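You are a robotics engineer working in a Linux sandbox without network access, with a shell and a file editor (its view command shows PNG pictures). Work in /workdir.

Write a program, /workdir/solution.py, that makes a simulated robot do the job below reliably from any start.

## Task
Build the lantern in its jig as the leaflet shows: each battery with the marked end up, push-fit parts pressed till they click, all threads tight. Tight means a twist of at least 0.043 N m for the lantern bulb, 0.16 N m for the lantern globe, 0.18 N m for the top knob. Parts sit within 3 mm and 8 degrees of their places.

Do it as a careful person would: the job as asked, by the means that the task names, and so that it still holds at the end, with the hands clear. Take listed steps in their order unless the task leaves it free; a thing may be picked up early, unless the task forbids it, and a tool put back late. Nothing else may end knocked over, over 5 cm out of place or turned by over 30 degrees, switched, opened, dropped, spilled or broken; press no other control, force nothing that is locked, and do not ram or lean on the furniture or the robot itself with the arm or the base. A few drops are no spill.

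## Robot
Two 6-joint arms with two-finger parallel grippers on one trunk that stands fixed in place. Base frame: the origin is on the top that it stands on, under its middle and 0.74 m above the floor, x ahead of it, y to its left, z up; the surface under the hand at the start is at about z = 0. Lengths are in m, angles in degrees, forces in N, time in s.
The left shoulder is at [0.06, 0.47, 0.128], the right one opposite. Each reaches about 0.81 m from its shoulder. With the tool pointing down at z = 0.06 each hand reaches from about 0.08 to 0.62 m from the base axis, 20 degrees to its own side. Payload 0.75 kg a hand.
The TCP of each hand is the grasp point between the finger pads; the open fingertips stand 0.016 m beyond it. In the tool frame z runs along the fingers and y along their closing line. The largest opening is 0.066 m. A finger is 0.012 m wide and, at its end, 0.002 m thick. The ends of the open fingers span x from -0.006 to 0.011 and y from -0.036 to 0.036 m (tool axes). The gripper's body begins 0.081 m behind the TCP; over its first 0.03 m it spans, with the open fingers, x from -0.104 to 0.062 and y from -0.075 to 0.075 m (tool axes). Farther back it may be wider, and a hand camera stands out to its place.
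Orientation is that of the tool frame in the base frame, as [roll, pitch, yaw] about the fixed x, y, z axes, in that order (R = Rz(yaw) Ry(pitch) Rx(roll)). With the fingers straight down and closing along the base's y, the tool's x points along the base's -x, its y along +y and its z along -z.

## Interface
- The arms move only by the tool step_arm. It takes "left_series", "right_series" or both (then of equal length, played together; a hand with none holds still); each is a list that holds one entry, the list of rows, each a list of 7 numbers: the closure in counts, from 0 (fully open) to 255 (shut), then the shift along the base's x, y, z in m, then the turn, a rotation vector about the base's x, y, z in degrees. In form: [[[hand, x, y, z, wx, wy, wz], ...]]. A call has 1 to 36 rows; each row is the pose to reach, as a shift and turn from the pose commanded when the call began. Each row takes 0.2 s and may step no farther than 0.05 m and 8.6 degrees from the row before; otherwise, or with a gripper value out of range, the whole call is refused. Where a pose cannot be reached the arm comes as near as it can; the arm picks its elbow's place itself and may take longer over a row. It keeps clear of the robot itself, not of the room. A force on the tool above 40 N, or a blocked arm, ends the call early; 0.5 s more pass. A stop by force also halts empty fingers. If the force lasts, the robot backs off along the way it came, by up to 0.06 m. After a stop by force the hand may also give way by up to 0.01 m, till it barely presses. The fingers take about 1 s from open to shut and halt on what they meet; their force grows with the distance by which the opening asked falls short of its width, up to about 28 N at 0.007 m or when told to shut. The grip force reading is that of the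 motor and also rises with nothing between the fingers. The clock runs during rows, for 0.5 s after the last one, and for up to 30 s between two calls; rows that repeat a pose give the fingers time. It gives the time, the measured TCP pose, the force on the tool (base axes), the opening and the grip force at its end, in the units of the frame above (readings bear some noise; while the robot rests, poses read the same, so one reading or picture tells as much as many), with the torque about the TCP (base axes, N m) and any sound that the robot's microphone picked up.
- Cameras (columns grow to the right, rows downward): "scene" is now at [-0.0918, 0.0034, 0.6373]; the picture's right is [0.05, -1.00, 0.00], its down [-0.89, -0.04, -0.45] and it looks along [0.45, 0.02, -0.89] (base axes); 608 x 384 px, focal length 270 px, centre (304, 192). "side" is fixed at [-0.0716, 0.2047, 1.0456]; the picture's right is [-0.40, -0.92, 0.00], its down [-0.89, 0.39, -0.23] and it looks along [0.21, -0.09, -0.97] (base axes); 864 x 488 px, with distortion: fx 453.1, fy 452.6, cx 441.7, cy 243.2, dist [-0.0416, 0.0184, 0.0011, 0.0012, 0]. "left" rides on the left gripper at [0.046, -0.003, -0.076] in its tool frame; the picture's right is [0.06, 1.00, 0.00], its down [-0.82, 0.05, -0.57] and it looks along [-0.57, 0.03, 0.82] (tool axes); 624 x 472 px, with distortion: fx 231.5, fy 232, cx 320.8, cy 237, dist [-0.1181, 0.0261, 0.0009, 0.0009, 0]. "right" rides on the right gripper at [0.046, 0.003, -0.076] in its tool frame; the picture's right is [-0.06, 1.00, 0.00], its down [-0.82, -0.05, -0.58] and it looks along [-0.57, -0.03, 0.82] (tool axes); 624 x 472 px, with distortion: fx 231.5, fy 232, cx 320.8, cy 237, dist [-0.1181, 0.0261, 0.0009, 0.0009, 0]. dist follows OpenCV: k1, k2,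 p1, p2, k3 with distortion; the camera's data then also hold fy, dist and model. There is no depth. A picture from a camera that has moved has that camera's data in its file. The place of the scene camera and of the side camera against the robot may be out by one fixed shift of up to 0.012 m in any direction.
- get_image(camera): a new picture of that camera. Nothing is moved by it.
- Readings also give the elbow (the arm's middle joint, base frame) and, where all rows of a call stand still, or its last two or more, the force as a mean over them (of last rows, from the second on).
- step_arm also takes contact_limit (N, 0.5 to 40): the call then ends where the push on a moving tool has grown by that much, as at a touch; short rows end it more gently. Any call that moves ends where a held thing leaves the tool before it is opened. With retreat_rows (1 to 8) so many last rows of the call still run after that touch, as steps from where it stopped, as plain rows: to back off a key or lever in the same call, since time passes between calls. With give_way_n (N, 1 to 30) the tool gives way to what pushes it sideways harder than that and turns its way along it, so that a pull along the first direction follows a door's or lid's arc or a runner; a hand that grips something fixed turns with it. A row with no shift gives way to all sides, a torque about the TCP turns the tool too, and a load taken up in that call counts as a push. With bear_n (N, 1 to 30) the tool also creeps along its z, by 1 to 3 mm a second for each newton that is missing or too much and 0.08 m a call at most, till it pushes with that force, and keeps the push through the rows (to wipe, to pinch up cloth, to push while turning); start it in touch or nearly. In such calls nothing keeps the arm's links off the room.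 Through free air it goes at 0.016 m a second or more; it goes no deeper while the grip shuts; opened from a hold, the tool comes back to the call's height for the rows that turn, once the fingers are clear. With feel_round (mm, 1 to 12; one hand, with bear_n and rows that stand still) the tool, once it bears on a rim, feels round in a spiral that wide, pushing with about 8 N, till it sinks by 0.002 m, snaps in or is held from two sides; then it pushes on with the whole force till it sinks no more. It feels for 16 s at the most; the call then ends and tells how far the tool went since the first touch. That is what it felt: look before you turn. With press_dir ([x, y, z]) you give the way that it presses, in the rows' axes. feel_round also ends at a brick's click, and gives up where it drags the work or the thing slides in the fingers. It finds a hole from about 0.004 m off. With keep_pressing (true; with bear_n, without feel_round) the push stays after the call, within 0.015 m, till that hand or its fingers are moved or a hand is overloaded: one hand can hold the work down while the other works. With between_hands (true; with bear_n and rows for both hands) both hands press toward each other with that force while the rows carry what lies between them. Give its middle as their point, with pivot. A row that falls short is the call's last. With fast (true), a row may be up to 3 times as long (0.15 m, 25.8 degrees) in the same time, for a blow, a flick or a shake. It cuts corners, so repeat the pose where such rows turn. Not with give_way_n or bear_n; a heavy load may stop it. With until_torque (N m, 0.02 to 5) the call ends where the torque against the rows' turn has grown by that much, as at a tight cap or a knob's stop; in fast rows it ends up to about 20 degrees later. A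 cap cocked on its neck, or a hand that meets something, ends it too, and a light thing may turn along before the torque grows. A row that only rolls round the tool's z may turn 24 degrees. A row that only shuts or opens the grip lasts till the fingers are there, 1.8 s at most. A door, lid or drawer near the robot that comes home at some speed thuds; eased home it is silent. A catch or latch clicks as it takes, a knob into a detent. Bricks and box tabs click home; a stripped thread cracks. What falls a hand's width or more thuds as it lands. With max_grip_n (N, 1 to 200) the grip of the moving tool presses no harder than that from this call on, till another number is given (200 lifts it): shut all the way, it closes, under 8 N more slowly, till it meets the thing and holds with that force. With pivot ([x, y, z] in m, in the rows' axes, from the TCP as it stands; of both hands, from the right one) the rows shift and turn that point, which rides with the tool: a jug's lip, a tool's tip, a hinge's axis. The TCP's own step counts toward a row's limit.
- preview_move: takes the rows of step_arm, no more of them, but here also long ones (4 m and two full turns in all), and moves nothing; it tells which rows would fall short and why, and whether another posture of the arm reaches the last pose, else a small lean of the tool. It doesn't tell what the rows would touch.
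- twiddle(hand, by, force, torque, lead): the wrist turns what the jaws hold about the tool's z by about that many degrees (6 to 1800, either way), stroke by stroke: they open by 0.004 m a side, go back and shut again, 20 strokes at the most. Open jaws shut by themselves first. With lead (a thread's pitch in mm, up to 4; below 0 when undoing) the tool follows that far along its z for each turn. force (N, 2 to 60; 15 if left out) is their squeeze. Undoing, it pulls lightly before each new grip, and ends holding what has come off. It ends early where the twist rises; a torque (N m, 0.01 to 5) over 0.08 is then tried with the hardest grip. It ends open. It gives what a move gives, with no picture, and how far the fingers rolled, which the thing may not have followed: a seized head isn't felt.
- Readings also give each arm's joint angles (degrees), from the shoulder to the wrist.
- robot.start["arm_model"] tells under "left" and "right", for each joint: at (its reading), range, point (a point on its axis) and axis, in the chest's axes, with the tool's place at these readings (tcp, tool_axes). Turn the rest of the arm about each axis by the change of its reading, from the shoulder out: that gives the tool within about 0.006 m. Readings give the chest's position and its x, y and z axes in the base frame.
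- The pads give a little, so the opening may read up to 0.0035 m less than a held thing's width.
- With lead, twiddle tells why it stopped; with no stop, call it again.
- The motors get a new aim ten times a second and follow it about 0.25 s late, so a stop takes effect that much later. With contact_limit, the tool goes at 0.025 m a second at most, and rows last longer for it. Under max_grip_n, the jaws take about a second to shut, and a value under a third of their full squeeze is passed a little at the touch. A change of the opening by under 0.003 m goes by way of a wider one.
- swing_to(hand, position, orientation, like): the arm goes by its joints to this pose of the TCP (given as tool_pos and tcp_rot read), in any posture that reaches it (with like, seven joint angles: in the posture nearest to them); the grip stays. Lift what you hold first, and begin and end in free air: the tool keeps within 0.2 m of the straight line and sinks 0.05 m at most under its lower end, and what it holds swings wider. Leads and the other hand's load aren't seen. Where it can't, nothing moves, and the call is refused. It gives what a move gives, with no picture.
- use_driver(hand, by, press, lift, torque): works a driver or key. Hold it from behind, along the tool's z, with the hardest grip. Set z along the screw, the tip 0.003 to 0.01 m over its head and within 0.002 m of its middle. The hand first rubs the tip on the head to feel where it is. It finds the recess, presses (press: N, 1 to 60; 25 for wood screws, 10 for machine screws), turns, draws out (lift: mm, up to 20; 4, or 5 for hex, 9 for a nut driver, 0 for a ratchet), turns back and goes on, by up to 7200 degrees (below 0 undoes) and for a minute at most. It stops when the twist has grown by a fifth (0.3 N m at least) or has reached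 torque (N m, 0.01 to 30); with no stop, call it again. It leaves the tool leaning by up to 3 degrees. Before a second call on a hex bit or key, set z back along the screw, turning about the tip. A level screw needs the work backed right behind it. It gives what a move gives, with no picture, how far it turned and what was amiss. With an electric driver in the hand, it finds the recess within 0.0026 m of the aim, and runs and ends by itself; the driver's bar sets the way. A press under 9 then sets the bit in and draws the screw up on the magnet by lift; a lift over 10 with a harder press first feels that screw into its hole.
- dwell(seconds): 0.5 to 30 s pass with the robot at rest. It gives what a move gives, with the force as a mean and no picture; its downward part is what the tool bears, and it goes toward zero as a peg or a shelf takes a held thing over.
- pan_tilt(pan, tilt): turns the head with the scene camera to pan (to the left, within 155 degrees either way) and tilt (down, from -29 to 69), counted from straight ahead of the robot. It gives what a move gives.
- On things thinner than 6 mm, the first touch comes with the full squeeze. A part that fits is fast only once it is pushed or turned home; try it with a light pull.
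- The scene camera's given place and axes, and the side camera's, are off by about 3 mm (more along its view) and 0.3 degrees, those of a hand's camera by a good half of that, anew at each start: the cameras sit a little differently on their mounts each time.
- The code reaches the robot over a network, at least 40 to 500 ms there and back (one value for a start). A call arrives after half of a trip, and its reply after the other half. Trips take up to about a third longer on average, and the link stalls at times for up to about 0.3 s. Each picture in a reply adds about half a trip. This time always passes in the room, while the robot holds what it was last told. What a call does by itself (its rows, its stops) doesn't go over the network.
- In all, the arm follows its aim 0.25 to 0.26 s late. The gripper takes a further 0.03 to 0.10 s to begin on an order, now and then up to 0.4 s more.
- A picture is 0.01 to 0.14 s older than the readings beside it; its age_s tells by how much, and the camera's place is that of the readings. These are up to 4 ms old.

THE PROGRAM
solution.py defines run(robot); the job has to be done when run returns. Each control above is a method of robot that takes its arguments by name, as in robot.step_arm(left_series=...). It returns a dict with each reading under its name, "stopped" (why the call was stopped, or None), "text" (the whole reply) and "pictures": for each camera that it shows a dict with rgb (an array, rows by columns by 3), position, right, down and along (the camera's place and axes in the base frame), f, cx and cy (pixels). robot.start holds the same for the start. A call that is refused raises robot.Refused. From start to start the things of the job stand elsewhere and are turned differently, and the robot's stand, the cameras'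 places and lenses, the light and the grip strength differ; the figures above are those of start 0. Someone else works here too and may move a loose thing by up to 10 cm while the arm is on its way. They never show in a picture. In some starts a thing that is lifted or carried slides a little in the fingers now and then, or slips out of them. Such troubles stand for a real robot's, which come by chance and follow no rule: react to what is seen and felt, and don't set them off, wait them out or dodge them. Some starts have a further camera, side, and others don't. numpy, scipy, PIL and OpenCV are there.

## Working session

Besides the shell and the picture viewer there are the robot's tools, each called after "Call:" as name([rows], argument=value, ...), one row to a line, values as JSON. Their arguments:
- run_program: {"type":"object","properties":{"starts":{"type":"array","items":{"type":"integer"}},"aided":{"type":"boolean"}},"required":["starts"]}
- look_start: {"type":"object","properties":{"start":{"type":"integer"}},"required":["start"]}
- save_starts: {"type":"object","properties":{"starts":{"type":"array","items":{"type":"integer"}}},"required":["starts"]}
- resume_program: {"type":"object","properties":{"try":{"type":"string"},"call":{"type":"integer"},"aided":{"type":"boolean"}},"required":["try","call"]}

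Start 0 reads:
clock: 0.0
left_tool_pos: [0.3451, 0.2876, 0.263]
left_tcp_rot: [179.6, -0.5, 179.9]
left_ft_force: [-0.7, 0.6, 0.1]
left_moment: [0.02, -0.02, 0.02]
left_grip_width: 0.066
left_gripper_force: 0.0
left_joint angles: [32.6, -3.2, 0.0, 87.1, 0.0, 96.8, 32.5]
left_elbow: [0.096, 0.4471, 0.431]
right_tool_pos: [0.3498, -0.0546, 0.2293]
right_tcp_rot: [-179.3, -0.5, -179.8]
right_ft_force: [-0.2, 0.0, -0.2]
right_moment: [0.01, 0.0, 0.01]
right_grip_width: 0.066
right_gripper_force: 0.0
right_joint angles: [55.1, 35.9, 0.0, 36.1, 0.0, 108.8, 54.9]
right_elbow: [0.1878, -0.286, 0.336]
chest position: [-0.0003, -0.0001, 0.1282]
chest axes: [[1.0, 0.0, 0.0], [0.0, 1.0, 0.0], [0.0, 0.0, 1.0]]
head pan, tilt: [2.9, 63.2]
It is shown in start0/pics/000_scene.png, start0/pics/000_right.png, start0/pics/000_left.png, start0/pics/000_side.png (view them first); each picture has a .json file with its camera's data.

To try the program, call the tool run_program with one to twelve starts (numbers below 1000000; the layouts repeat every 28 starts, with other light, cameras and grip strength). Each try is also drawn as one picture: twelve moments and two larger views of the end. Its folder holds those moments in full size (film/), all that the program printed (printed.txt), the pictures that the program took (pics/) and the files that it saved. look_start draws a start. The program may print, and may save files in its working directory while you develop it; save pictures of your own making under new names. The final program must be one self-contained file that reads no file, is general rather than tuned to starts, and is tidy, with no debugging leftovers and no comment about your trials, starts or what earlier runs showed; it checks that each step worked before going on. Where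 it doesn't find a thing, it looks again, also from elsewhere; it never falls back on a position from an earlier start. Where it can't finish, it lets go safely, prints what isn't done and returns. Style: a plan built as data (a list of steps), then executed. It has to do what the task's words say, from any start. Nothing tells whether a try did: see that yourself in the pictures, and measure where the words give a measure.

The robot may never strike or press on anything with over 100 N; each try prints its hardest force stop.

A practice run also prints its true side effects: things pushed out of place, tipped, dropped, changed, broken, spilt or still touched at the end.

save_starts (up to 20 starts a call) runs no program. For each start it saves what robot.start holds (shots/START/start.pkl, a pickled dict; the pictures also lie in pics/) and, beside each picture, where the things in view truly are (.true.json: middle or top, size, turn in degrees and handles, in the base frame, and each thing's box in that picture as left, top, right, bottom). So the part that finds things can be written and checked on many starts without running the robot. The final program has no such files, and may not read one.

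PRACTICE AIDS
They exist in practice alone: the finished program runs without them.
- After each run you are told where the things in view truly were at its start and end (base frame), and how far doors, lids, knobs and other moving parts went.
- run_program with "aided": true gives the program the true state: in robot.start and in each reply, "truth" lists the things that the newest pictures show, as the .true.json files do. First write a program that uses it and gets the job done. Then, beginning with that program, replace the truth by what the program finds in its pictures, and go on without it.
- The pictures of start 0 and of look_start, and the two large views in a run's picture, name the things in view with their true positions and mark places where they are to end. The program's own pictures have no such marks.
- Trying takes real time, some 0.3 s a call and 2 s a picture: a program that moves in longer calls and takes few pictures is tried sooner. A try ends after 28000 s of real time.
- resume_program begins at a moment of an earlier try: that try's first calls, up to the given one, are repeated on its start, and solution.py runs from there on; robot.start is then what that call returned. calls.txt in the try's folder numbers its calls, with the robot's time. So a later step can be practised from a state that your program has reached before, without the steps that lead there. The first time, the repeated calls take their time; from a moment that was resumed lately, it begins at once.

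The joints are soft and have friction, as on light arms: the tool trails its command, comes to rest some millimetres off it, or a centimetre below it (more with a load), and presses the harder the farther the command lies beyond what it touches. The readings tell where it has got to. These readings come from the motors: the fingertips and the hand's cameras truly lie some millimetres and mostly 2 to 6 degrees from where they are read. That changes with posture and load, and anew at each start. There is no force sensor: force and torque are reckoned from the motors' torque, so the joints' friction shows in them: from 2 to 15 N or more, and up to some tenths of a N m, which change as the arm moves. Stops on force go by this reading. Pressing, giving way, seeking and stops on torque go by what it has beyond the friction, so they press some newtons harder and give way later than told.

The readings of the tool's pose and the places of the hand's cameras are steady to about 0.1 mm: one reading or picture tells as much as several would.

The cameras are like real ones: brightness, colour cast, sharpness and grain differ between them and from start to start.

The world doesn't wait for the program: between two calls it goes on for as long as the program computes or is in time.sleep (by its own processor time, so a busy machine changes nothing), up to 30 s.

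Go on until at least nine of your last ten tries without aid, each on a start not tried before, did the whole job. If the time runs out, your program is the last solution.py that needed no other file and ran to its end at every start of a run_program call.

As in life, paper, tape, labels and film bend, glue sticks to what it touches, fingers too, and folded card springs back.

```bash
cd /workdir; ls -laR . | head -50; cat start0/pics/*.json; nproc; free -g; python3 -c "import numpy, scipy, cv2, PIL; print(numpy.__version__, scipy.__version__, cv2.__version__, PIL.__version__)"; pip list 2>/dev/null
```

```text
.:
total 16
drwxr-xr-x  4 agent agent 4096 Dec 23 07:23 .
drwxr-xr-x 22 root  root  4096 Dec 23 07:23 ..
drwxr-xr-x  2 agent agent 4096 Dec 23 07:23 pics
drwxr-xr-x  3 agent agent 4096 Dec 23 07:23 start0

./pics:
total 8
drwxr-xr-x 2 agent agent 4096 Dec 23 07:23 .
drwxr-xr-x 4 agent agent 4096 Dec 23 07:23 ..

./start0:
total 12
drwxr-xr-x 3 agent agent 4096 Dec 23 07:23 .
drwxr-xr-x 4 agent agent 4096 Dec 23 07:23 ..
drwxr-xr-x 2 agent agent 4096 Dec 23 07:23 pics

./start0/pics:
total 1832
drwxr-xr-x 2 agent agent   4096 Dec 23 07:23 .
drwxr-xr-x 3 agent agent   4096 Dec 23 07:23 ..
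-rw-r--r-- 1 agent agent    275 Jan  1  1970 000_left.json
-rw-r--r-- 1 agent agent 376564 Jan  1  1970 000_left.png
-rw-r--r-- 1 agent agent    277 Jan  1  1970 000_right.json
-rw-r--r-- 1 agent agent 383859 Jan  1  1970 000_right.png
-rw-r--r-- 1 agent agent    199 Jan  1  1970 000_scene.json
-rw-r--r-- 1 agent agent 405381 Jan  1  1970 000_scene.png
-rw-r--r-- 1 agent agent    278 Jan  1  1970 000_side.json
-rw-r--r-- 1 agent agent 680454 Jan  1  1970 000_side.png
{"position": [0.3001, 0.2837, 0.3392], "right": [-0.0584, 0.9982, 0.008], "down": [0.8223, 0.0435, 0.5675], "along": [0.5661, 0.0397, -0.8233], "f": 231.5, "cx": 320.8, "cy": 237.0, "fy": 232.0, "dist": [-0.1181, 0.0261, 0.0009, 0.0009, 0], "model": "radial", "age_s": 0.042}{"position": [0.305, -0.0504, 0.3054], "right": [0.057, 0.9983, -0.0114], "down": [0.8215, -0.0404, 0.5688], "along": [0.5674, -0.0419, -0.8224], "f": 231.5, "cx": 320.8, "cy": 237.0, "fy": 232.0, "dist": [-0.1181, 0.0261, 0.0009, 0.0009, 0], "model": "radial", "age_s": 0.038}{"position": [-0.0918, 0.0034, 0.6373], "right": [0.0502, -0.9987, 0.0], "down": [-0.8913, -0.0448, -0.4511], "along": [0.4506, 0.0227, -0.8925], "f": 269.9, "cx": 304.0, "cy": 192.0, "age_s": 0.028}{"position": [-0.0716, 0.2047, 1.0456], "right": [-0.3971, -0.9178, 0.0], "down": [-0.8926, 0.3863, -0.2325], "along": [0.2133, -0.0923, -0.9726], "f": 453.1, "cx": 441.7, "cy": 243.2, "fy": 452.6, "dist": [-0.0416, 0.0184, 0.0011, 0.0012, 0], "model": "radial", "age_s": 0.116}2
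               total        used        free      shared  buff/cache   available
Mem:               3           0           3           0           0           3
Swap:              0           0           0
2.3.5 1.16.1 4.12.0 12.3.0
```

View /workdir/start0/pics/000_scene.png

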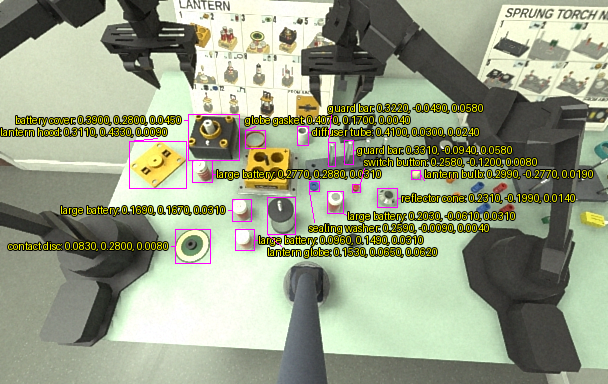

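View /workdir/start0/pics/000_right.png

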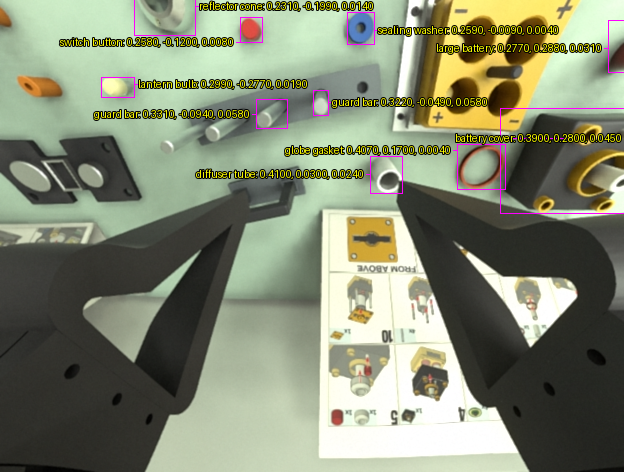

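View /workdir/start0/pics/000_left.png

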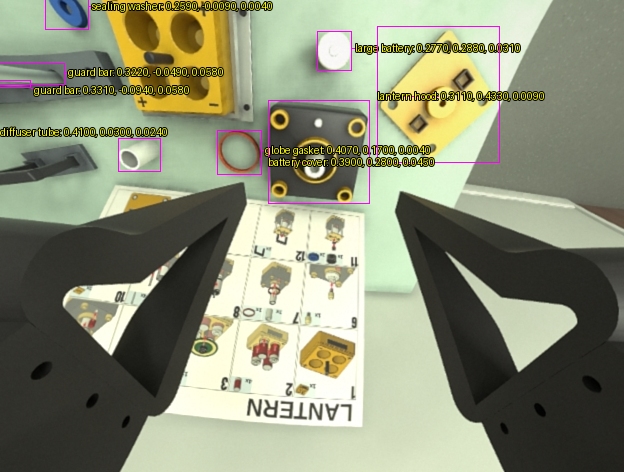

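View /workdir/start0/pics/000_side.png

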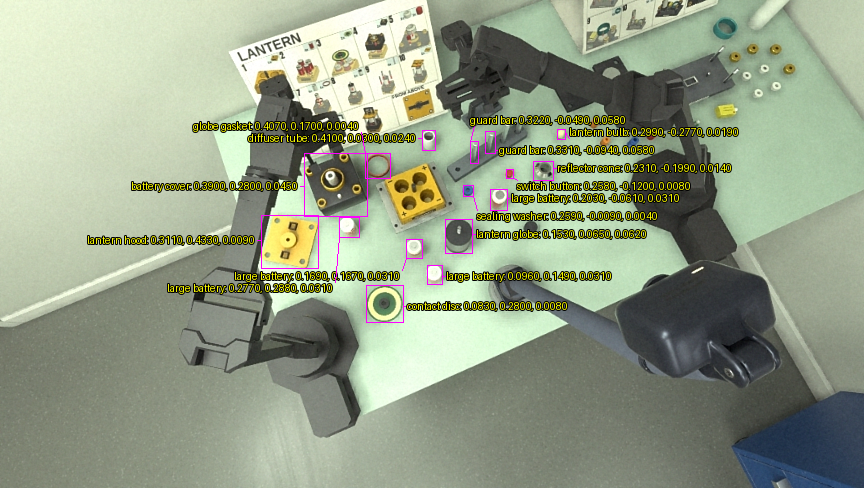

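Call:
save_starts(starts=[0,1,2,3,4,5,6,7,8,9,10,11,12,13])

```text
shots/0: start.pkl, pics/000_scene.true.json, pics/000_right.true.json, pics/000_left.true.json, pics/000_side.true.json
shots/1: start.pkl, pics/000_scene.true.json, pics/000_right.true.json, pics/000_left.true.json, pics/000_side.true.json
shots/2: start.pkl, pics/000_scene.true.json, pics/000_right.true.json, pics/000_left.true.json, pics/000_side.true.json
shots/3: start.pkl, pics/000_scene.true.json, pics/000_right.true.json, pics/000_left.true.json, pics/000_side.true.json
shots/4: start.pkl, pics/000_scene.true.json, pics/000_right.true.json, pics/000_left.true.json, pics/000_side.true.json
shots/5: start.pkl, pics/000_scene.true.json, pics/000_right.true.json, pics/000_left.true.json, pics/000_side.true.json
shots/6: start.pkl, pics/000_scene.true.json, pics/000_right.true.json, pics/000_left.true.json, pics/000_side.true.json
shots/7: start.pkl, pics/000_scene.true.json, pics/000_right.true.json, pics/000_left.true.json, pics/000_side.true.json
shots/8: start.pkl, pics/000_scene.true.json, pics/000_right.true.json, pics/000_left.true.json, pics/000_side.true.json
shots/9: start.pkl, pics/000_scene.true.json, pics/000_right.true.json, pics/000_left.true.json, pics/000_side.true.json
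shots/10: start.pkl, pics/000_scene.true.json, pics/000_right.true.json, pics/000_left.true.json, pics/000_side.true.json
shots/11: start.pkl, pics/000_scene.true.json, pics/000_right.true.json, pics/000_left.true.json, pics/000_side.true.json
shots/12: start.pkl, pics/000_scene.true.json, pics/000_right.true.json, pics/000_left.true.json, pics/000_side.true.json
shots/13: start.pkl, pics/000_scene.true.json, pics/000_right.true.json, pics/000_left.true.json, pics/000_side.true.json
```

Call:
look_start(start=1)

```text
clock: 0.0
left_tool_pos: [0.2717, 0.3184, 0.333]
left_tcp_rot: [179.7, -0.4, -180.0]
left_ft_force: [0.1, -0.3, 0.3]
left_moment: [-0.01, 0.02, 0.03]
left_grip_width: 0.0661
left_gripper_force: 0.0
left_joint angles: [35.6, -15.2, 0.0, 85.8, 0.0, 109.9, 35.5]
left_elbow: [0.0429, 0.4818, 0.4329]
right_tool_pos: [0.3959, -0.4705, 0.2041]
right_tcp_rot: [-179.8, -0.6, -179.9]
right_ft_force: [0.3, 0.5, 0.3]
right_moment: [0.05, 0.01, 0.02]
right_grip_width: 0.0661
right_gripper_force: 0.1
right_joint angles: [0.0, -3.8, 0.0, 99.1, -0.2, 85.4, -0.2]
right_elbow: [0.0988, -0.4702, 0.4311]
chest position: [-0.0002, -0.0001, 0.1279]
chest axes: [[1.0, 0.0, 0.0], [0.0, 1.0, 0.0], [0.0, 0.0, 1.0]]
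head pan, tilt: [9.4, 57.9]
pictures: runs/002_start1/pics/000_scene.png, runs/002_start1/pics/000_right.png, runs/002_start1/pics/000_left.png, runs/002_start1/pics/000_side.png
```

```bash
cd /workdir; ls; ls shots/0 shots/0/pics; python3 -c "
import json
for c in ['scene','right','left','side']:
    d=json.load(open(f'shots/0/pics/000_{c}.true.json'))
    print(c, type(d))
    if isinstance(d,dict):
        for k,v in d.items(): print(k,v)
    else:
        for v in d: print(v)
"
```

```text
pics
runs
shots
start0
shots/0:
pics
start.pkl

shots/0/pics:
000_left.json
000_left.png
000_left.true.json
000_right.json
000_right.png
000_right.true.json
000_scene.json
000_scene.png
000_scene.true.json
000_side.json
000_side.png
000_side.true.json
scene <class 'dict'>
time_s 0.0
things [{'name': 'large battery', 'centre': [0.203, -0.061, 0.031], 'size': [0.033, 0.033, 0.061], 'yaw': 83.0, 'tilt': 0, 'foot_top_z': [0.0, 0.061], 'box': [327, 191, 343, 213]}, {'name': 'large battery', 'centre': [0.096, 0.149, 0.031], 'size': [0.033, 0.033, 0.061], 'yaw': 46.0, 'tilt': 0, 'foot_top_z': [0.0, 0.061], 'box': [235, 229, 254, 250]}, {'name': 'large battery', 'centre': [0.169, 0.167, 0.031], 'size': [0.033, 0.033, 0.061], 'yaw': 113.0, 'tilt': 0, 'foot_top_z': [0.0, 0.061], 'box': [232, 199, 251, 221]}, {'name': 'large battery', 'centre': [0.277, 0.288, 0.031], 'size': [0.033, 0.033, 0.061], 'yaw': -63.0, 'tilt': 0, 'foot_top_z': [0.0, 0.061], 'box': [192, 160, 212, 182]}, {'name': 'contact disc', 'centre': [0.083, 0.28, 0.008], 'size': [0.084, 0.084, 0.015], 'yaw': 47.0, 'tilt': 0, 'foot_top_z': [0.0, 0.015], 'box': [175, 229, 210, 263]}, {'name': 'reflector cone', 'centre': [0.231, -0.199, 0.014], 'size': [0.045, 0.045, 0.027], 'yaw': 151.0, 'tilt': 0, 'foot_top_z': [0.0, 0.027], 'box':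 [377, 188, 397, 207]}, {'name': 'diffuser tube', 'centre': [0.41, 0.03, 0.024], 'size': [0.029, 0.029, 0.048], 'yaw': -138.0, 'tilt': 0, 'foot_top_z': [0.0, 0.048], 'box': [297, 126, 308, 145]}, {'name': 'globe gasket', 'centre': [0.407, 0.17, 0.004], 'size': [0.06, 0.06, 0.008], 'yaw': 115.0, 'tilt': 0, 'foot_top_z': [0.0, 0.008], 'box': [245, 130, 265, 148]}, {'name': 'lantern hood', 'centre': [0.311, 0.433, 0.009], 'size': [0.112, 0.112, 0.018], 'yaw': 146.0, 'tilt': 0, 'foot_top_z': [0.0, 0.018], 'box': [129, 141, 186, 188]}, {'name': 'sealing washer', 'centre': [0.259, -0.009, 0.004], 'size': [0.026, 0.026, 0.008], 'yaw': -105.0, 'tilt': 0, 'foot_top_z': [0.0, 0.008], 'box': [309, 181, 319, 191]}, {'name': 'battery cover', 'centre': [0.39, 0.28, 0.045], 'size': [0.112, 0.112, 0.089], 'yaw': -90.0, 'tilt': 0, 'foot_top_z': [0.0, 0.089], 'box': [188, 114, 239, 160]}, {'name': 'switch button', 'centre': [0.258, -0.12, 0.008], 'size': [0.018, 0.018, 0.015], 'yaw': 47.0, 'tilt': 0, 'foot_top_z': [0.0, 0.015], 'box': [352, 184, 360, 192]}, {'name': 'lantern bulb', 'centre': [0.299, -0.277, 0.019], 'size': [0.017, 0.017, 0.037], 'yaw': 102.0, 'tilt': 0, 'foot_top_z': [0.0, 0.037], 'box': [411, 170, 420, 179]}, {'name': 'lantern globe', 'centre': [0.153, 0.065, 0.062], 'size': [0.06, 0.06, 0.124], 'yaw': 131.0, 'tilt': 0, 'foot_top_z': [0.0, 0.124], 'box': [267, 197, 295, 234]}, {'name': 'guard bar', 'centre': [0.322, -0.049, 0.058], 'size': [0.012, 0.012, 0.104], 'yaw': -79.0, 'tilt': 0, 'foot_top_z': [0.006, 0.11], 'box': [328, 142, 335, 166]}, {'name': 'guard bar', 'centre': [0.331, -0.094, 0.058], 'size': [0.012, 0.012, 0.104], 'yaw': -79.0, 'tilt': 0, 'foot_top_z': [0.006, 0.11], 'box': [344, 140, 353, 164]}]
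right <class 'dict'>
time_s 0.0
things [{'name': 'large battery', 'centre': [0.203, -0.061, 0.031], 'size': [0.033, 0.033, 0.061], 'yaw': 83.0, 'tilt': 0, 'foot_top_z': [0.0, 0.061]}, {'name': 'large battery', 'centre': [0.096, 0.149, 0.031], 'size': [0.033, 0.033, 0.061], 'yaw': 46.0, 'tilt': 0, 'foot_top_z': [0.0, 0.061]}, {'name': 'large battery', 'centre': [0.169, 0.167, 0.031], 'size': [0.033, 0.033, 0.061], 'yaw': 113.0, 'tilt': 0, 'foot_top_z': [0.0, 0.061]}, {'name': 'large battery', 'centre': [0.277, 0.288, 0.031], 'size': [0.033, 0.033, 0.061], 'yaw': -63.0, 'tilt': 0, 'foot_top_z': [0.0, 0.061], 'box': [608, 20, 665, 72]}, {'name': 'contact disc', 'centre': [0.083, 0.28, 0.008], 'size': [0.084, 0.084, 0.015], 'yaw': 47.0, 'tilt': 0, 'foot_top_z': [0.0, 0.015]}, {'name': 'reflector cone', 'centre': [0.231, -0.199, 0.014], 'size': [0.045, 0.045, 0.027], 'yaw': 151.0, 'tilt': 0, 'foot_top_z': [0.0, 0.027], 'box': [134, -8, 195, 35]}, {'name': 'diffuser tube', 'centre': [0.41, 0.03, 0.024], 'size': [0.029, 0.029, 0.048], 'yaw': -138.0, 'tilt': 0, 'foot_top_z': [0.0, 0.048], 'box': [370, 156, 402, 193]}, {'name': 'globe gasket', 'centre': [0.407, 0.17, 0.004], 'size': [0.06, 0.06, 0.008], 'yaw': 115.0, 'tilt': 0, 'foot_top_z': [0.0, 0.008], 'box': [457, 144, 505, 189]}, {'name': 'lantern hood', 'centre': [0.311, 0.433, 0.009], 'size': [0.112, 0.112, 0.018], 'yaw': 146.0, 'tilt': 0, 'foot_top_z': [0.0, 0.018]}, {'name': 'sealing washer', 'centre': [0.259, -0.009, 0.004], 'size': [0.026, 0.026, 0.008], 'yaw': -105.0, 'tilt': 0, 'foot_top_z': [0.0, 0.008], 'box': [347, 12, 374, 44]}, {'name': 'battery cover', 'centre': [0.39, 0.28, 0.045], 'size': [0.112, 0.112, 0.089], 'yaw': -90.0, 'tilt': 0, 'foot_top_z': [0.0, 0.089], 'box': [500, 108, 651, 213]}, {'name': 'switch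 button', 'centre': [0.258, -0.12, 0.008], 'size': [0.018, 0.018, 0.015], 'yaw': 47.0, 'tilt': 0, 'foot_top_z': [0.0, 0.015], 'box': [240, 17, 262, 42]}, {'name': 'lantern bulb', 'centre': [0.299, -0.277, 0.019], 'size': [0.017, 0.017, 0.037], 'yaw': 102.0, 'tilt': 0, 'foot_top_z': [0.0, 0.037], 'box': [101, 77, 134, 97]}, {'name': 'lantern globe', 'centre': [0.153, 0.065, 0.062], 'size': [0.06, 0.06, 0.124], 'yaw': 131.0, 'tilt': 0, 'foot_top_z': [0.0, 0.124]}, {'name': 'guard bar', 'centre': [0.322, -0.049, 0.058], 'size': [0.012, 0.012, 0.104], 'yaw': -79.0, 'tilt': 0, 'foot_top_z': [0.006, 0.11], 'box': [313, 90, 328, 115]}, {'name': 'guard bar', 'centre': [0.331, -0.094, 0.058], 'size': [0.012, 0.012, 0.104], 'yaw': -79.0, 'tilt': 0, 'foot_top_z': [0.006, 0.11], 'box': [256, 99, 287, 128]}]
left <class 'dict'>
time_s 0.0
things [{'name': 'large battery', 'centre': [0.203, -0.061, 0.031], 'size': [0.033, 0.033, 0.061], 'yaw': 83.0, 'tilt': 0, 'foot_top_z': [0.0, 0.061]}, {'name': 'large battery', 'centre': [0.096, 0.149, 0.031], 'size': [0.033, 0.033, 0.061], 'yaw': 46.0, 'tilt': 0, 'foot_top_z': [0.0, 0.061]}, {'name': 'large battery', 'centre': [0.169, 0.167, 0.031], 'size': [0.033, 0.033, 0.061], 'yaw': 113.0, 'tilt': 0, 'foot_top_z': [0.0, 0.061]}, {'name': 'large battery', 'centre': [0.277, 0.288, 0.031], 'size': [0.033, 0.033, 0.061], 'yaw': -63.0, 'tilt': 0, 'foot_top_z': [0.0, 0.061], 'box': [317, 31, 351, 70]}, {'name': 'contact disc', 'centre': [0.083, 0.28, 0.008], 'size': [0.084, 0.084, 0.015], 'yaw': 47.0, 'tilt': 0, 'foot_top_z': [0.0, 0.015]}, {'name': 'reflector cone', 'centre': [0.231, -0.199, 0.014], 'size': [0.045, 0.045, 0.027], 'yaw': 151.0, 'tilt': 0, 'foot_top_z': [0.0, 0.027]}, {'name': 'diffuser tube', 'centre': [0.41, 0.03, 0.024], 'size': [0.029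, 0.029, 0.048], 'yaw': -138.0, 'tilt': 0, 'foot_top_z': [0.0, 0.048], 'box': [118, 138, 160, 171]}, {'name': 'globe gasket', 'centre': [0.407, 0.17, 0.004], 'size': [0.06, 0.06, 0.008], 'yaw': 115.0, 'tilt': 0, 'foot_top_z': [0.0, 0.008], 'box': [217, 130, 261, 174]}, {'name': 'lantern hood', 'centre': [0.311, 0.433, 0.009], 'size': [0.112, 0.112, 0.018], 'yaw': 146.0, 'tilt': 0, 'foot_top_z': [0.0, 0.018], 'box': [377, 26, 499, 162]}, {'name': 'sealing washer', 'centre': [0.259, -0.009, 0.004], 'size': [0.026, 0.026, 0.008], 'yaw': -105.0, 'tilt': 0, 'foot_top_z': [0.0, 0.008], 'box': [45, -14, 88, 29]}, {'name': 'battery cover', 'centre': [0.39, 0.28, 0.045], 'size': [0.112, 0.112, 0.089], 'yaw': -90.0, 'tilt': 0, 'foot_top_z': [0.0, 0.089], 'box': [268, 100, 369, 203]}, {'name': 'switch button', 'centre': [0.258, -0.12, 0.008], 'size': [0.018, 0.018, 0.015], 'yaw': 47.0, 'tilt': 0, 'foot_top_z': [0.0, 0.015]}, {'name': 'lantern bulb', 'centre': [0.299, -0.277, 0.019], 'size': [0.017, 0.017, 0.037], 'yaw': 102.0, 'tilt': 0, 'foot_top_z': [0.0, 0.037]}, {'name': 'lantern globe', 'centre': [0.153, 0.065, 0.062], 'size': [0.06, 0.06, 0.124], 'yaw': 131.0, 'tilt': 0, 'foot_top_z': [0.0, 0.124]}, {'name': 'guard bar', 'centre': [0.322, -0.049, 0.058], 'size': [0.012, 0.012, 0.104], 'yaw': -79.0, 'tilt': 0, 'foot_top_z': [0.006, 0.11], 'box': [-12, 63, 64, 84]}, {'name': 'guard bar', 'centre': [0.331, -0.094, 0.058], 'size': [0.012, 0.012, 0.104], 'yaw': -79.0, 'tilt': 0, 'foot_top_z': [0.006, 0.11], 'box': [-9, 80, 30, 87]}]
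side <class 'dict'>
time_s 0.0
things [{'name': 'large battery', 'centre': [0.203, -0.061, 0.031], 'size': [0.033, 0.033, 0.061], 'yaw': 83.0, 'tilt': 0, 'foot_top_z': [0.0, 0.061], 'box': [490, 189, 507, 210]}, {'name': 'large battery', 'centre': [0.096, 0.149, 0.031], 'size': [0.033, 0.033, 0.061], 'yaw': 46.0, 'tilt': 0, 'foot_top_z': [0.0, 0.061], 'box': [427, 265, 442, 284]}, {'name': 'large battery', 'centre': [0.169, 0.167, 0.031], 'size': [0.033, 0.033, 0.061], 'yaw': 113.0, 'tilt': 0, 'foot_top_z': [0.0, 0.061], 'box': [406, 239, 422, 258]}, {'name': 'large battery', 'centre': [0.277, 0.288, 0.031], 'size': [0.033, 0.033, 0.061], 'yaw': -63.0, 'tilt': 0, 'foot_top_z': [0.0, 0.061], 'box': [339, 217, 359, 237]}, {'name': 'contact disc', 'centre': [0.083, 0.28, 0.008], 'size': [0.084, 0.084, 0.015], 'yaw': 47.0, 'tilt': 0, 'foot_top_z': [0.0, 0.015], 'box': [366, 285, 403, 322]}, {'name': 'reflector cone', 'centre': [0.231, -0.199, 0.014], 'size': [0.045, 0.045, 0.027], 'yaw': 151.0, 'tilt': 0, 'foot_top_z': [0.0, 0.027], 'box': [533, 161, 553, 180]}, {'name': 'diffuser tube', 'centre': [0.41, 0.03, 0.024], 'size': [0.029, 0.029, 0.048], 'yaw': -138.0, 'tilt': 0, 'foot_top_z': [0.0, 0.048], 'box': [422, 130, 435, 150]}, {'name': 'globe gasket', 'centre': [0.407, 0.17, 0.004], 'size': [0.06, 0.06, 0.008], 'yaw': 115.0, 'tilt': 0, 'foot_top_z': [0.0, 0.008], 'box': [365, 153, 390, 178]}, {'name': 'lantern hood', 'centre': [0.311, 0.433, 0.009], 'size': [0.112, 0.112, 0.018], 'yaw': 146.0, 'tilt': 0, 'foot_top_z': [0.0, 0.018], 'box': [261, 215, 318, 268]}, {'name': 'sealing washer', 'centre': [0.259, -0.009, 0.004], 'size': [0.026, 0.026, 0.008], 'yaw': -105.0, 'tilt': 0, 'foot_top_z': [0.0, 0.008], 'box': [463, 185, 473, 196]}, {'name': 'battery cover', 'centre': [0.39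, 0.28, 0.045], 'size': [0.112, 0.112, 0.089], 'yaw': -90.0, 'tilt': 0, 'foot_top_z': [0.0, 0.089], 'box': [304, 153, 367, 216]}, {'name': 'switch button', 'centre': [0.258, -0.12, 0.008], 'size': [0.018, 0.018, 0.015], 'yaw': 47.0, 'tilt': 0, 'foot_top_z': [0.0, 0.015], 'box': [506, 169, 513, 178]}, {'name': 'lantern bulb', 'centre': [0.299, -0.277, 0.019], 'size': [0.017, 0.017, 0.037], 'yaw': 102.0, 'tilt': 0, 'foot_top_z': [0.0, 0.037], 'box': [557, 129, 565, 139]}, {'name': 'lantern globe', 'centre': [0.153, 0.065, 0.062], 'size': [0.06, 0.06, 0.124], 'yaw': 131.0, 'tilt': 0, 'foot_top_z': [0.0, 0.124], 'box': [445, 219, 472, 253]}, {'name': 'guard bar', 'centre': [0.322, -0.049, 0.058], 'size': [0.012, 0.012, 0.104], 'yaw': -79.0, 'tilt': 0, 'foot_top_z': [0.006, 0.11], 'box': [470, 141, 478, 163]}, {'name': 'guard bar', 'centre': [0.331, -0.094, 0.058], 'size': [0.012, 0.012, 0.104], 'yaw': -79.0, 'tilt': 0, 'foot_top_z': [0.006, 0.11], 'box': [485, 131, 495, 153]}]
```

```bash
cd /workdir; python3 -c "
import pickle
d=pickle.load(open('shots/0/start.pkl','rb'))
for k,v in d.items():
    if k=='pictures':
        for c,p in v.items(): print(c,{a:(b.shape if a=='rgb' else b) for a,b in p.items()})
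    else: print(k,repr(v))
"
```

```text
stopped None
text 'clock: 0.0\nleft_tool_pos: [0.3451, 0.2876, 0.263]\nleft_tcp_rot: [179.6, -0.5, 179.9]\nleft_ft_force: [-0.7, 0.6, 0.1]\nleft_moment: [0.02, -0.02, 0.02]\nleft_grip_width: 0.066\nleft_gripper_force: 0.0\nleft_joint angles: [32.6, -3.2, 0.0, 87.1, 0.0, 96.8, 32.5]\nleft_elbow: [0.096, 0.4471, 0.431]\nright_tool_pos: [0.3498, -0.0546, 0.2293]\nright_tcp_rot: [-179.3, -0.5, -179.8]\nright_ft_force: [-0.2, 0.0, -0.2]\nright_moment: [0.01, 0.0, 0.01]\nright_grip_width: 0.066\nright_gripper_force: 0.0\nright_joint angles: [55.1, 35.9, 0.0, 36.1, 0.0, 108.8, 54.9]\nright_elbow: [0.1878, -0.286, 0.336]\nchest position: [-0.0003, -0.0001, 0.1282]\nchest axes: [[1.0, 0.0, 0.0], [0.0, 1.0, 0.0], [0.0, 0.0, 1.0]]\nhead pan, tilt: [2.9, 63.2]'
clock 0.0
left_tool_pos [0.3451, 0.2876, 0.263]
left_tcp_rot [179.6, -0.5, 179.9]
left_ft_force [-0.7, 0.6, 0.1]
left_moment [0.02, -0.02, 0.02]
left_grip_width 0.066
left_gripper_force 0.0
left_joint angles [32.6, -3.2, 0.0, 87.1, 0.0, 96.8, 32.5]
left_elbow [0.096, 0.4471, 0.431]
right_tool_pos [0.3498, -0.0546, 0.2293]
right_tcp_rot [-179.3, -0.5, -179.8]
right_ft_force [-0.2, 0.0, -0.2]
right_moment [0.01, 0.0, 0.01]
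right_grip_width 0.066
right_gripper_force 0.0
right_joint angles [55.1, 35.9, 0.0, 36.1, 0.0, 108.8, 54.9]
right_elbow [0.1878, -0.286, 0.336]
chest position [-0.0003, -0.0001, 0.1282]
chest axes [[1.0, 0.0, 0.0], [0.0, 1.0, 0.0], [0.0, 0.0, 1.0]]
head pan, tilt [2.9, 63.2]
scene {'position': array([-0.0918,  0.0034,  0.6373]), 'right': array([ 0.0502, -0.9987,  0.    ]), 'down': array([-0.8913, -0.0448, -0.4511]), 'along': array([ 0.4506,  0.0227, -0.8925]), 'f': 269.9, 'cx': 304.0, 'cy': 192.0, 'age_s': 0.028, 'rgb': (384, 608, 3)}
right {'position': array([ 0.305 , -0.0504,  0.3054]), 'right': array([ 0.057 ,  0.9983, -0.0114]), 'down': array([ 0.8215, -0.0404,  0.5688]), 'along': array([ 0.5674, -0.0419, -0.8224]), 'f': 231.5, 'cx': 320.8, 'cy': 237.0, 'fy': 232.0, 'dist': array([-0.1181,  0.0261,  0.0009,  0.0009,  0.    ]), 'model': 'radial', 'age_s': 0.038, 'rgb': (472, 624, 3)}
left {'position': array([0.3001, 0.2837, 0.3392]), 'right': array([-0.0584,  0.9982,  0.008 ]), 'down': array([0.8223, 0.0435, 0.5675]), 'along': array([ 0.5661,  0.0397, -0.8233]), 'f': 231.5, 'cx': 320.8, 'cy': 237.0, 'fy': 232.0, 'dist': array([-0.1181,  0.0261,  0.0009,  0.0009,  0.    ]), 'model': 'radial', 'age_s': 0.042, 'rgb': (472, 624, 3)}
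side {'position': array([-0.0716,  0.2047,  1.0456]), 'right': array([-0.3971, -0.9178,  0.    ]), 'down': array([-0.8926,  0.3863, -0.2325]), 'along': array([ 0.2133, -0.0923, -0.9726]), 'f': 453.1, 'cx': 441.7, 'cy': 243.2, 'fy': 452.6, 'dist': array([-0.0416,  0.0184,  0.0011,  0.0012,  0.    ]), 'model': 'radial', 'age_s': 0.116, 'rgb': (488, 864, 3)}
arm_model {'left': {'at': [32.59, -3.18, 0.0, 87.1, -0.03, 96.77, 32.49], 'range': [[-175.0, 175.0], [-104.0, 70.0], [0.0, 0.0], [2.0, 178.0], [-175.0, 175.0], [-105.0, 126.0], [-175.0, 175.0]], 'point': [[0.06, 0.47, -0.048], [0.06, 0.47, 0.0], [0.06, 0.47, 0.0], [0.0961, 0.4469, 0.3029], [0.2636, 0.3398, 0.324], [0.3474, 0.2862, 0.3346], [0.3464, 0.2869, 0.2299]], 'axis': [[0.0, 0.0, -1.0], [0.5387, 0.8425, 0.0], [0.0, 0.0, 0.0], [0.5387, 0.8425, 0.0], [-0.8378, 0.5357, -0.1058], [0.5387, 0.8425, 0.0004], [0.01, -0.0069, 0.9999]], 'slides': [False, False, False, False, False, False, False], 'tcp': [0.3455, 0.2876, 0.1349], 'tool_axes': [[-1.0, 0.001, 0.0092], [0.0011, 1.0, 0.0069], [-0.0092, 0.0069, -0.9999]]}, 'right': {'at': [55.09, 35.87, 0.0, 36.13, 0.04, 108.84, 54.89], 'range': [[-175.0, 175.0], [-104.0, 70.0], [0.0, 0.0], [2.0, 178.0], [-175.0, 175.0], [-105.0, 126.0], [-175.0, 175.0]], 'point': [[0.06, -0.47, -0.048], [0.06, -0.47, 0.0], [0.06, -0.47, 0.0], [0.1882, -0.2863, 0.2082], [0.2971, -0.1303, 0.27], [0.3515, -0.0523, 0.3009], [0.3506, -0.0535, 0.1962]], 'axis': [[0.0, 0.0, 1.0], [-0.82, 0.5723, 0.0], [0.0, 0.0, 0.0], [-0.82, 0.5723, 0.0], [0.5443, 0.7799, 0.3089], [-0.8202, 0.5721, 0.0006], [-0.009, -0.0118, -0.9999]], 'slides': [False, False, False, False, False, False, False], 'tcp': [0.3498, -0.0546, 0.1012], 'tool_axes': [[-1.0, -0.0029, 0.0082], [-0.003, 0.9999, -0.0117], [-0.0082, -0.0118, -0.9999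]]}}
```

View /workdir/runs/002_start1/pics/000_scene.png

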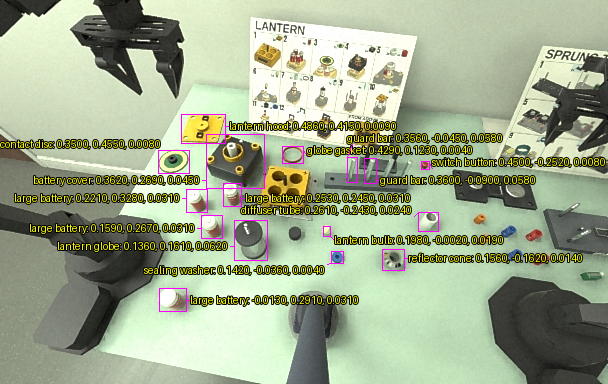

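```bash
cd /workdir; mkdir -p v; cat > vw.py <<'E'
import sys, cv2, numpy as np
def crop(src,dst,box=None,s=3,rot=0):
    im=cv2.imread(src)
    if box: im=im[box[1]:box[3],box[0]:box[2]]
    im=cv2.resize(im,None,fx=s,fy=s,interpolation=cv2.INTER_CUBIC)
    if rot==180: im=im[::-1,::-1]
    cv2.imwrite(dst,im)
if __name__=='__main__':
    a=sys.argv
    box=list(map(int,a[4:8])) if len(a)>7 else None
    crop(a[1],a[2],box,float(a[3]),int(a[8]) if len(a)>8 else 0)
E
python3 vw.py shots/0/pics/000_side.png v/a.png 3.5 220 0 640 330; python3 vw.py shots/1/pics/000_side.png v/b.png 2
```

```text
(no output)
```

View /workdir/v/a.png

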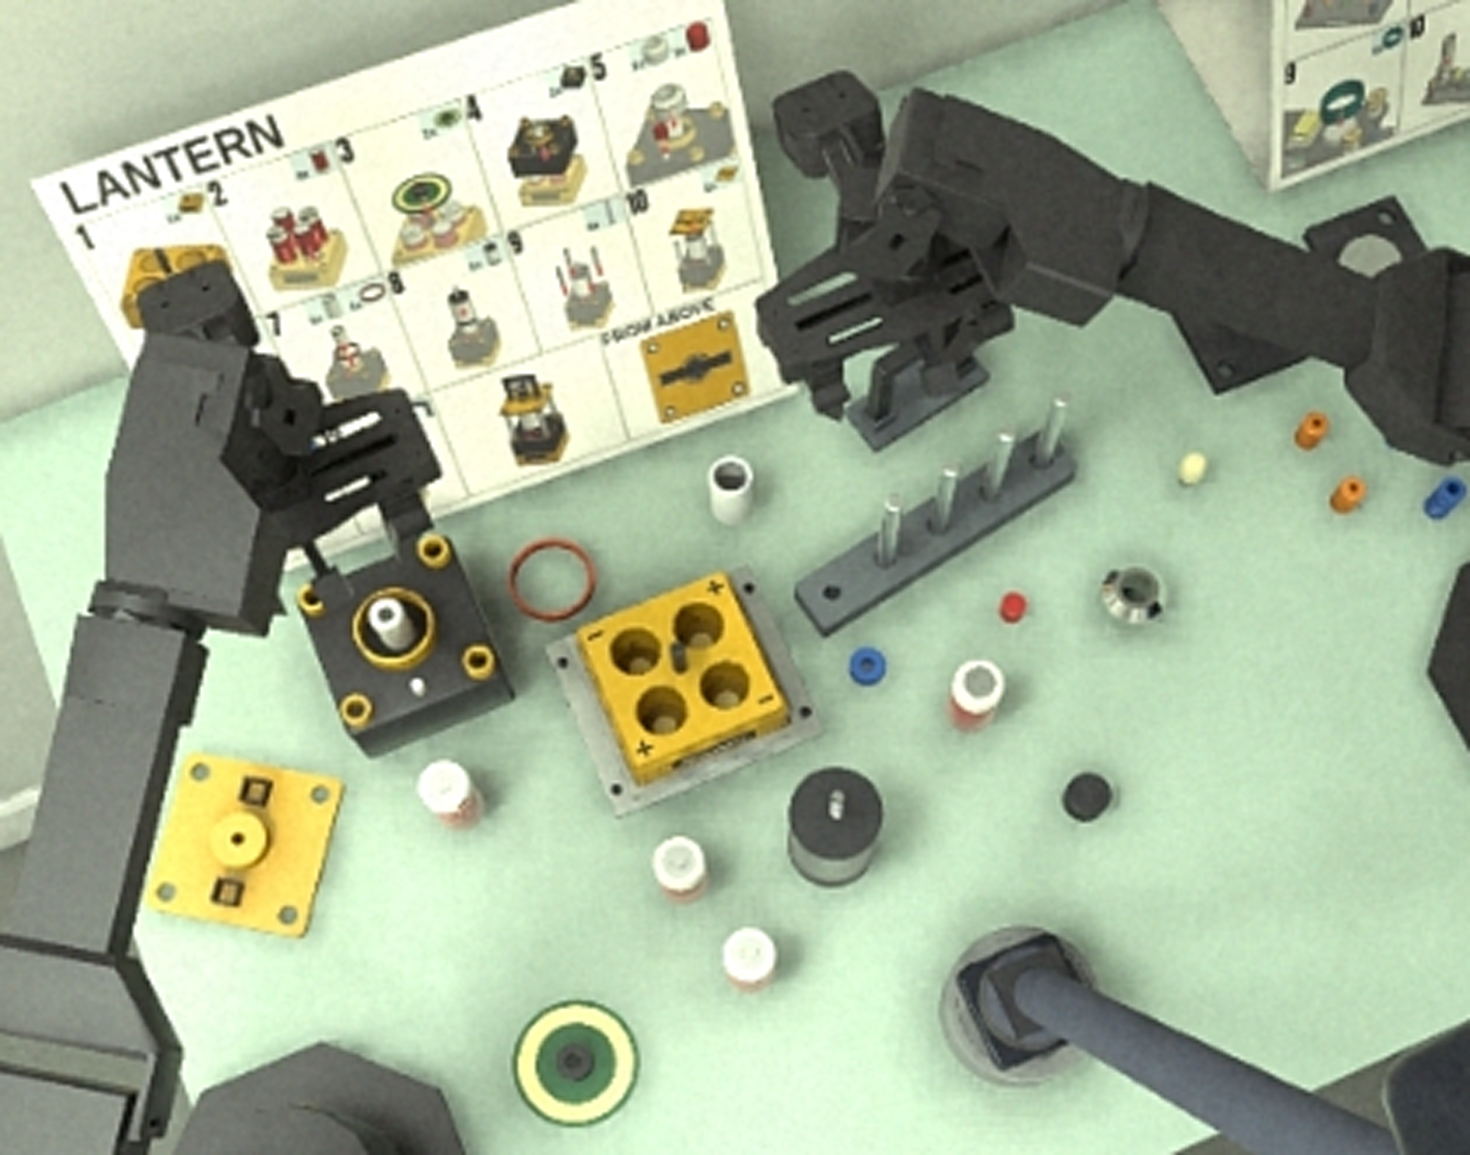

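Call:
save_starts(starts=[14,15,16,17,18,19,20,21,22,23,24,25,26,27])

```text
shots/14: start.pkl, pics/000_scene.true.json, pics/000_right.true.json, pics/000_left.true.json, pics/000_side.true.json
shots/15: start.pkl, pics/000_scene.true.json, pics/000_right.true.json, pics/000_left.true.json, pics/000_side.true.json
shots/16: start.pkl, pics/000_scene.true.json, pics/000_right.true.json, pics/000_left.true.json, pics/000_side.true.json
shots/17: start.pkl, pics/000_scene.true.json, pics/000_right.true.json, pics/000_left.true.json, pics/000_side.true.json
shots/18: start.pkl, pics/000_scene.true.json, pics/000_right.true.json, pics/000_left.true.json, pics/000_side.true.json
shots/19: start.pkl, pics/000_scene.true.json, pics/000_right.true.json, pics/000_left.true.json, pics/000_side.true.json
shots/20: start.pkl, pics/000_scene.true.json, pics/000_right.true.json, pics/000_left.true.json, pics/000_side.true.json
shots/21: start.pkl, pics/000_scene.true.json, pics/000_right.true.json, pics/000_left.true.json, pics/000_side.true.json
shots/22: start.pkl, pics/000_scene.true.json, pics/000_right.true.json, pics/000_left.true.json, pics/000_side.true.json
shots/23: start.pkl, pics/000_scene.true.json, pics/000_right.true.json, pics/000_left.true.json, pics/000_side.true.json
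shots/24: start.pkl, pics/000_scene.true.json, pics/000_right.true.json, pics/000_left.true.json, pics/000_side.true.json
shots/25: start.pkl, pics/000_scene.true.json, pics/000_right.true.json, pics/000_left.true.json, pics/000_side.true.json
shots/26: start.pkl, pics/000_scene.true.json, pics/000_right.true.json, pics/000_left.true.json, pics/000_side.true.json
shots/27: start.pkl, pics/000_scene.true.json, pics/000_right.true.json, pics/000_left.true.json, pics/000_side.true.json
```

```bash
cd /workdir; python3 -c "
import pickle,glob,json,numpy as np
for s in range(28):
    try: d=pickle.load(open(f'shots/{s}/start.pkl','rb'))
    except Exception as e: print(s,e); continue
    t=json.load(open(f'shots/{s}/pics/000_scene.true.json'))['things']
    p=d['pictures']
    print(s,list(p.keys()),d['left_tool_pos'],d['right_tool_pos'],d['head pan, tilt'],p['scene']['position'],p['scene']['f'],p['scene']['rgb'].shape,p['left']['f'],p['left']['rgb'].shape,p['left'].get('dist'),len(t))
"
```

```text
0 ['scene', 'right', 'left', 'side'] [0.3451, 0.2876, 0.263] [0.3498, -0.0546, 0.2293] [2.9, 63.2] [-0.0918  0.0034  0.6373] 269.9 (384, 608, 3) 231.5 (472, 624, 3) [-0.1181  0.0261  0.0009  0.0009  0.    ] 16
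1 ['scene', 'right', 'left', 'side'] [0.2717, 0.3184, 0.333] [0.3959, -0.4705, 0.2041] [9.4, 57.9] [-0.0856  0.0123  0.6439] 285.1 (384, 608, 3) 231.5 (472, 624, 3) [-0.1181  0.0261  0.0009  0.0009  0.    ] 16
2 ['scene', 'right', 'left', 'side'] [0.4074, 0.4309, 0.2639] [0.3959, -0.4697, 0.2045] [12.0, 60.2] [-0.0892  0.015   0.6409] 228.4 (384, 608, 3) 231.5 (472, 624, 3) [-0.1181  0.0261  0.0009  0.0009  0.    ] 16
3 ['scene', 'right', 'left', 'side'] [0.3425, 0.3458, 0.2835] [0.3963, -0.4698, 0.2813] [7.0, 62.5] [-0.0913  0.0084  0.6381] 304.3 (384, 608, 3) 231.5 (472, 624, 3) [-0.1181  0.0261  0.0009  0.0009  0.    ] 16
4 ['scene', 'right', 'left', 'side'] [0.3322, 0.4159, 0.2748] [0.2905, -0.0027, 0.2257] [16.0, 60.2] [-0.0905  0.0198  0.6409] 267.3 (384, 608, 3) 231.5 (472, 624, 3) [-0.1181  0.0261  0.0009  0.0009  0.    ] 16
5 ['scene', 'right', 'left', 'side'] [0.3248, 0.1434, 0.2818] [0.2702, -0.1063, 0.2772] [4.4, 56.8] [-0.0834  0.0058  0.6453] 309.8 (384, 608, 3) 231.5 (472, 624, 3) [-0.1181  0.0261  0.0009  0.0009  0.    ] 16
6 ['scene', 'right', 'left', 'side'] [0.2993, 0.466, 0.3326] [0.3958, -0.4696, 0.2046] [16.6, 55.2] [-0.0846  0.0225  0.6474] 227.7 (384, 608, 3) 231.5 (472, 624, 3) [-0.1181  0.0261  0.0009  0.0009  0.    ] 16
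7 ['scene', 'right', 'left', 'side'] [0.4027, 0.4209, 0.2895] [0.289, -0.0207, 0.2288] [-2.1, 66.9] [-0.0971 -0.0023  0.633 ] 246.2 (384, 608, 3) 231.5 (472, 624, 3) [-0.1181  0.0261  0.0009  0.0009  0.    ] 16
8 ['scene', 'right', 'left', 'side'] [0.3851, 0.3879, 0.2718] [0.289, -0.0234, 0.2287] [11.4, 59.8] [-0.0886  0.0144  0.6414] 258.6 (384, 608, 3) 231.5 (472, 624, 3) [-0.1181  0.0261  0.0009  0.0009  0.    ] 16
9 ['scene', 'right', 'left', 'side'] [0.3018, 0.1861, 0.2516] [0.3444, -0.083, 0.2293] [21.4, 59.1] [-0.0912  0.027   0.6423] 247.3 (384, 608, 3) 231.5 (472, 624, 3) [-0.1181  0.0261  0.0009  0.0009  0.    ] 16
10 ['scene', 'right', 'left', 'side'] [0.2793, 0.2185, 0.3073] [0.3956, -0.4697, 0.2044] [3.3, 54.9] [-0.081   0.0045  0.6479] 232.3 (384, 608, 3) 231.5 (472, 624, 3) [-0.1181  0.0261  0.0009  0.0009  0.    ] 16
11 ['scene', 'right', 'left', 'side'] [0.2718, 0.4094, 0.311] [0.3975, -0.4709, 0.3069] [27.6, 52.4] [-0.0873  0.038   0.6514] 272.8 (384, 608, 3) 231.5 (472, 624, 3) [-0.1181  0.0261  0.0009  0.0009  0.    ] 16
12 ['scene', 'right', 'left', 'side'] [0.3073, 0.2841, 0.3295] [0.2894, -0.0246, 0.2289] [21.6, 62.6] [-0.0958  0.0254  0.6379] 267.5 (384, 608, 3) 231.5 (472, 624, 3) [-0.1181  0.0261  0.0009  0.0009  0.    ] 16
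13 ['scene', 'right', 'left', 'side'] [0.3318, 0.3081, 0.3044] [0.2863, -0.0498, 0.2712] [14.0, 63.8] [-0.0946  0.0164  0.6365] 255.8 (384, 608, 3) 231.5 (472, 624, 3) [-0.1181  0.0261  0.0009  0.0009  0.    ] 16
14 ['scene', 'right', 'left', 'side'] [0.4245, 0.3217, 0.2313] [0.2886, -0.0189, 0.2293] [10.6, 59.3] [-0.0877  0.0135  0.6421] 297.9 (384, 608, 3) 231.5 (472, 624, 3) [-0.1181  0.0261  0.0009  0.0009  0.    ] 16
15 ['scene', 'right', 'left', 'side'] [0.3809, 0.322, 0.2306] [0.2901, 0.0002, 0.2308] [11.6, 60.1] [-0.0889  0.0146  0.641 ] 277.7 (384, 608, 3) 231.5 (472, 624, 3) [-0.1181  0.0261  0.0009  0.0009  0.    ] 16
16 ['scene', 'right', 'left', 'side'] [0.3221, 0.4488, 0.3202] [0.3958, -0.4694, 0.2051] [3.8, 51.7] [-0.0774  0.0055  0.6524] 263.5 (384, 608, 3) 231.5 (472, 624, 3) [-0.1181  0.0261  0.0009  0.0009  0.    ] 16
17 ['scene', 'right', 'left', 'side'] [0.2797, 0.3113, 0.3625] [0.3528, -0.0371, 0.2292] [12.2, 60.8] [-0.09    0.0151  0.6401] 260.4 (384, 608, 3) 231.5 (472, 624, 3) [-0.1181  0.0261  0.0009  0.0009  0.    ] 16
18 ['scene', 'right', 'left', 'side'] [0.3174, 0.273, 0.2603] [0.3961, -0.4703, 0.2046] [2.7, 64.1] [-0.0931  0.0032  0.6361] 299.9 (384, 608, 3) 231.5 (472, 624, 3) [-0.1181  0.0261  0.0009  0.0009  0.    ] 16
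19 ['scene', 'right', 'left', 'side'] [0.2914, 0.3545, 0.3312] [0.3958, -0.47, 0.2047] [4.8, 53.9] [-0.08    0.0066  0.6493] 284.1 (384, 608, 3) 231.5 (472, 624, 3) [-0.1181  0.0261  0.0009  0.0009  0.    ] 16
20 ['scene', 'right', 'left', 'side'] [0.3592, 0.4543, 0.3252] [0.3957, -0.4699, 0.2047] [15.9, 63.5] [-0.0947  0.0187  0.6369] 260.1 (384, 608, 3) 231.5 (472, 624, 3) [-0.1181  0.0261  0.0009  0.0009  0.    ] 16
21 ['scene', 'right', 'left', 'side'] [0.3074, 0.3815, 0.2549] [0.3959, -0.4699, 0.2046] [15.5, 62.8] [-0.0936  0.0184  0.6378] 284.8 (384, 608, 3) 231.5 (472, 624, 3) [-0.1181  0.0261  0.0009  0.0009  0.    ] 16
22 ['scene', 'right', 'left', 'side'] [0.3376, 0.4442, 0.2562] [0.396, -0.47, 0.2044] [16.9, 62.9] [-0.0943  0.0199  0.6375] 251.3 (384, 608, 3) 231.5 (472, 624, 3) [-0.1181  0.0261  0.0009  0.0009  0.    ] 16
23 ['scene', 'right', 'left', 'side'] [0.2862, 0.3057, 0.3189] [0.396, -0.4704, 0.2046] [0.3, 57.8] [-8.450e-02  4.000e-04  6.439e-01] 271.8 (384, 608, 3) 231.5 (472, 624, 3) [-0.1181  0.0261  0.0009  0.0009  0.    ] 16
24 ['scene', 'right', 'left', 'side'] [0.3571, 0.4418, 0.2706] [0.3955, -0.4706, 0.2045] [11.1, 60.0] [-0.0887  0.0139  0.6411] 290.3 (384, 608, 3) 231.5 (472, 624, 3) [-0.1181  0.0261  0.0009  0.0009  0.    ] 16
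25 ['scene', 'right', 'left', 'side'] [0.2856, 0.3065, 0.3573] [0.2899, 0.0008, 0.2287] [18.4, 61.6] [-0.0932  0.0222  0.6392] 246.9 (384, 608, 3) 231.5 (472, 624, 3) [-0.1181  0.0261  0.0009  0.0009  0.    ] 16
26 ['scene', 'right', 'left', 'side'] [0.3405, 0.355, 0.307] [0.2899, -0.0126, 0.2289] [0.2, 58.0] [-8.480e-02  3.000e-04  6.437e-01] 253.0 (384, 608, 3) 231.5 (472, 624, 3) [-0.1181  0.0261  0.0009  0.0009  0.    ] 16
27 ['scene', 'right', 'left', 'side'] [0.3174, 0.3839, 0.2725] [0.3959, -0.4702, 0.2044] [10.9, 58.4] [-0.0866  0.0142  0.6432] 308.3 (384, 608, 3) 231.5 (472, 624, 3) [-0.1181  0.0261  0.0009  0.0009  0.    ] 16
```

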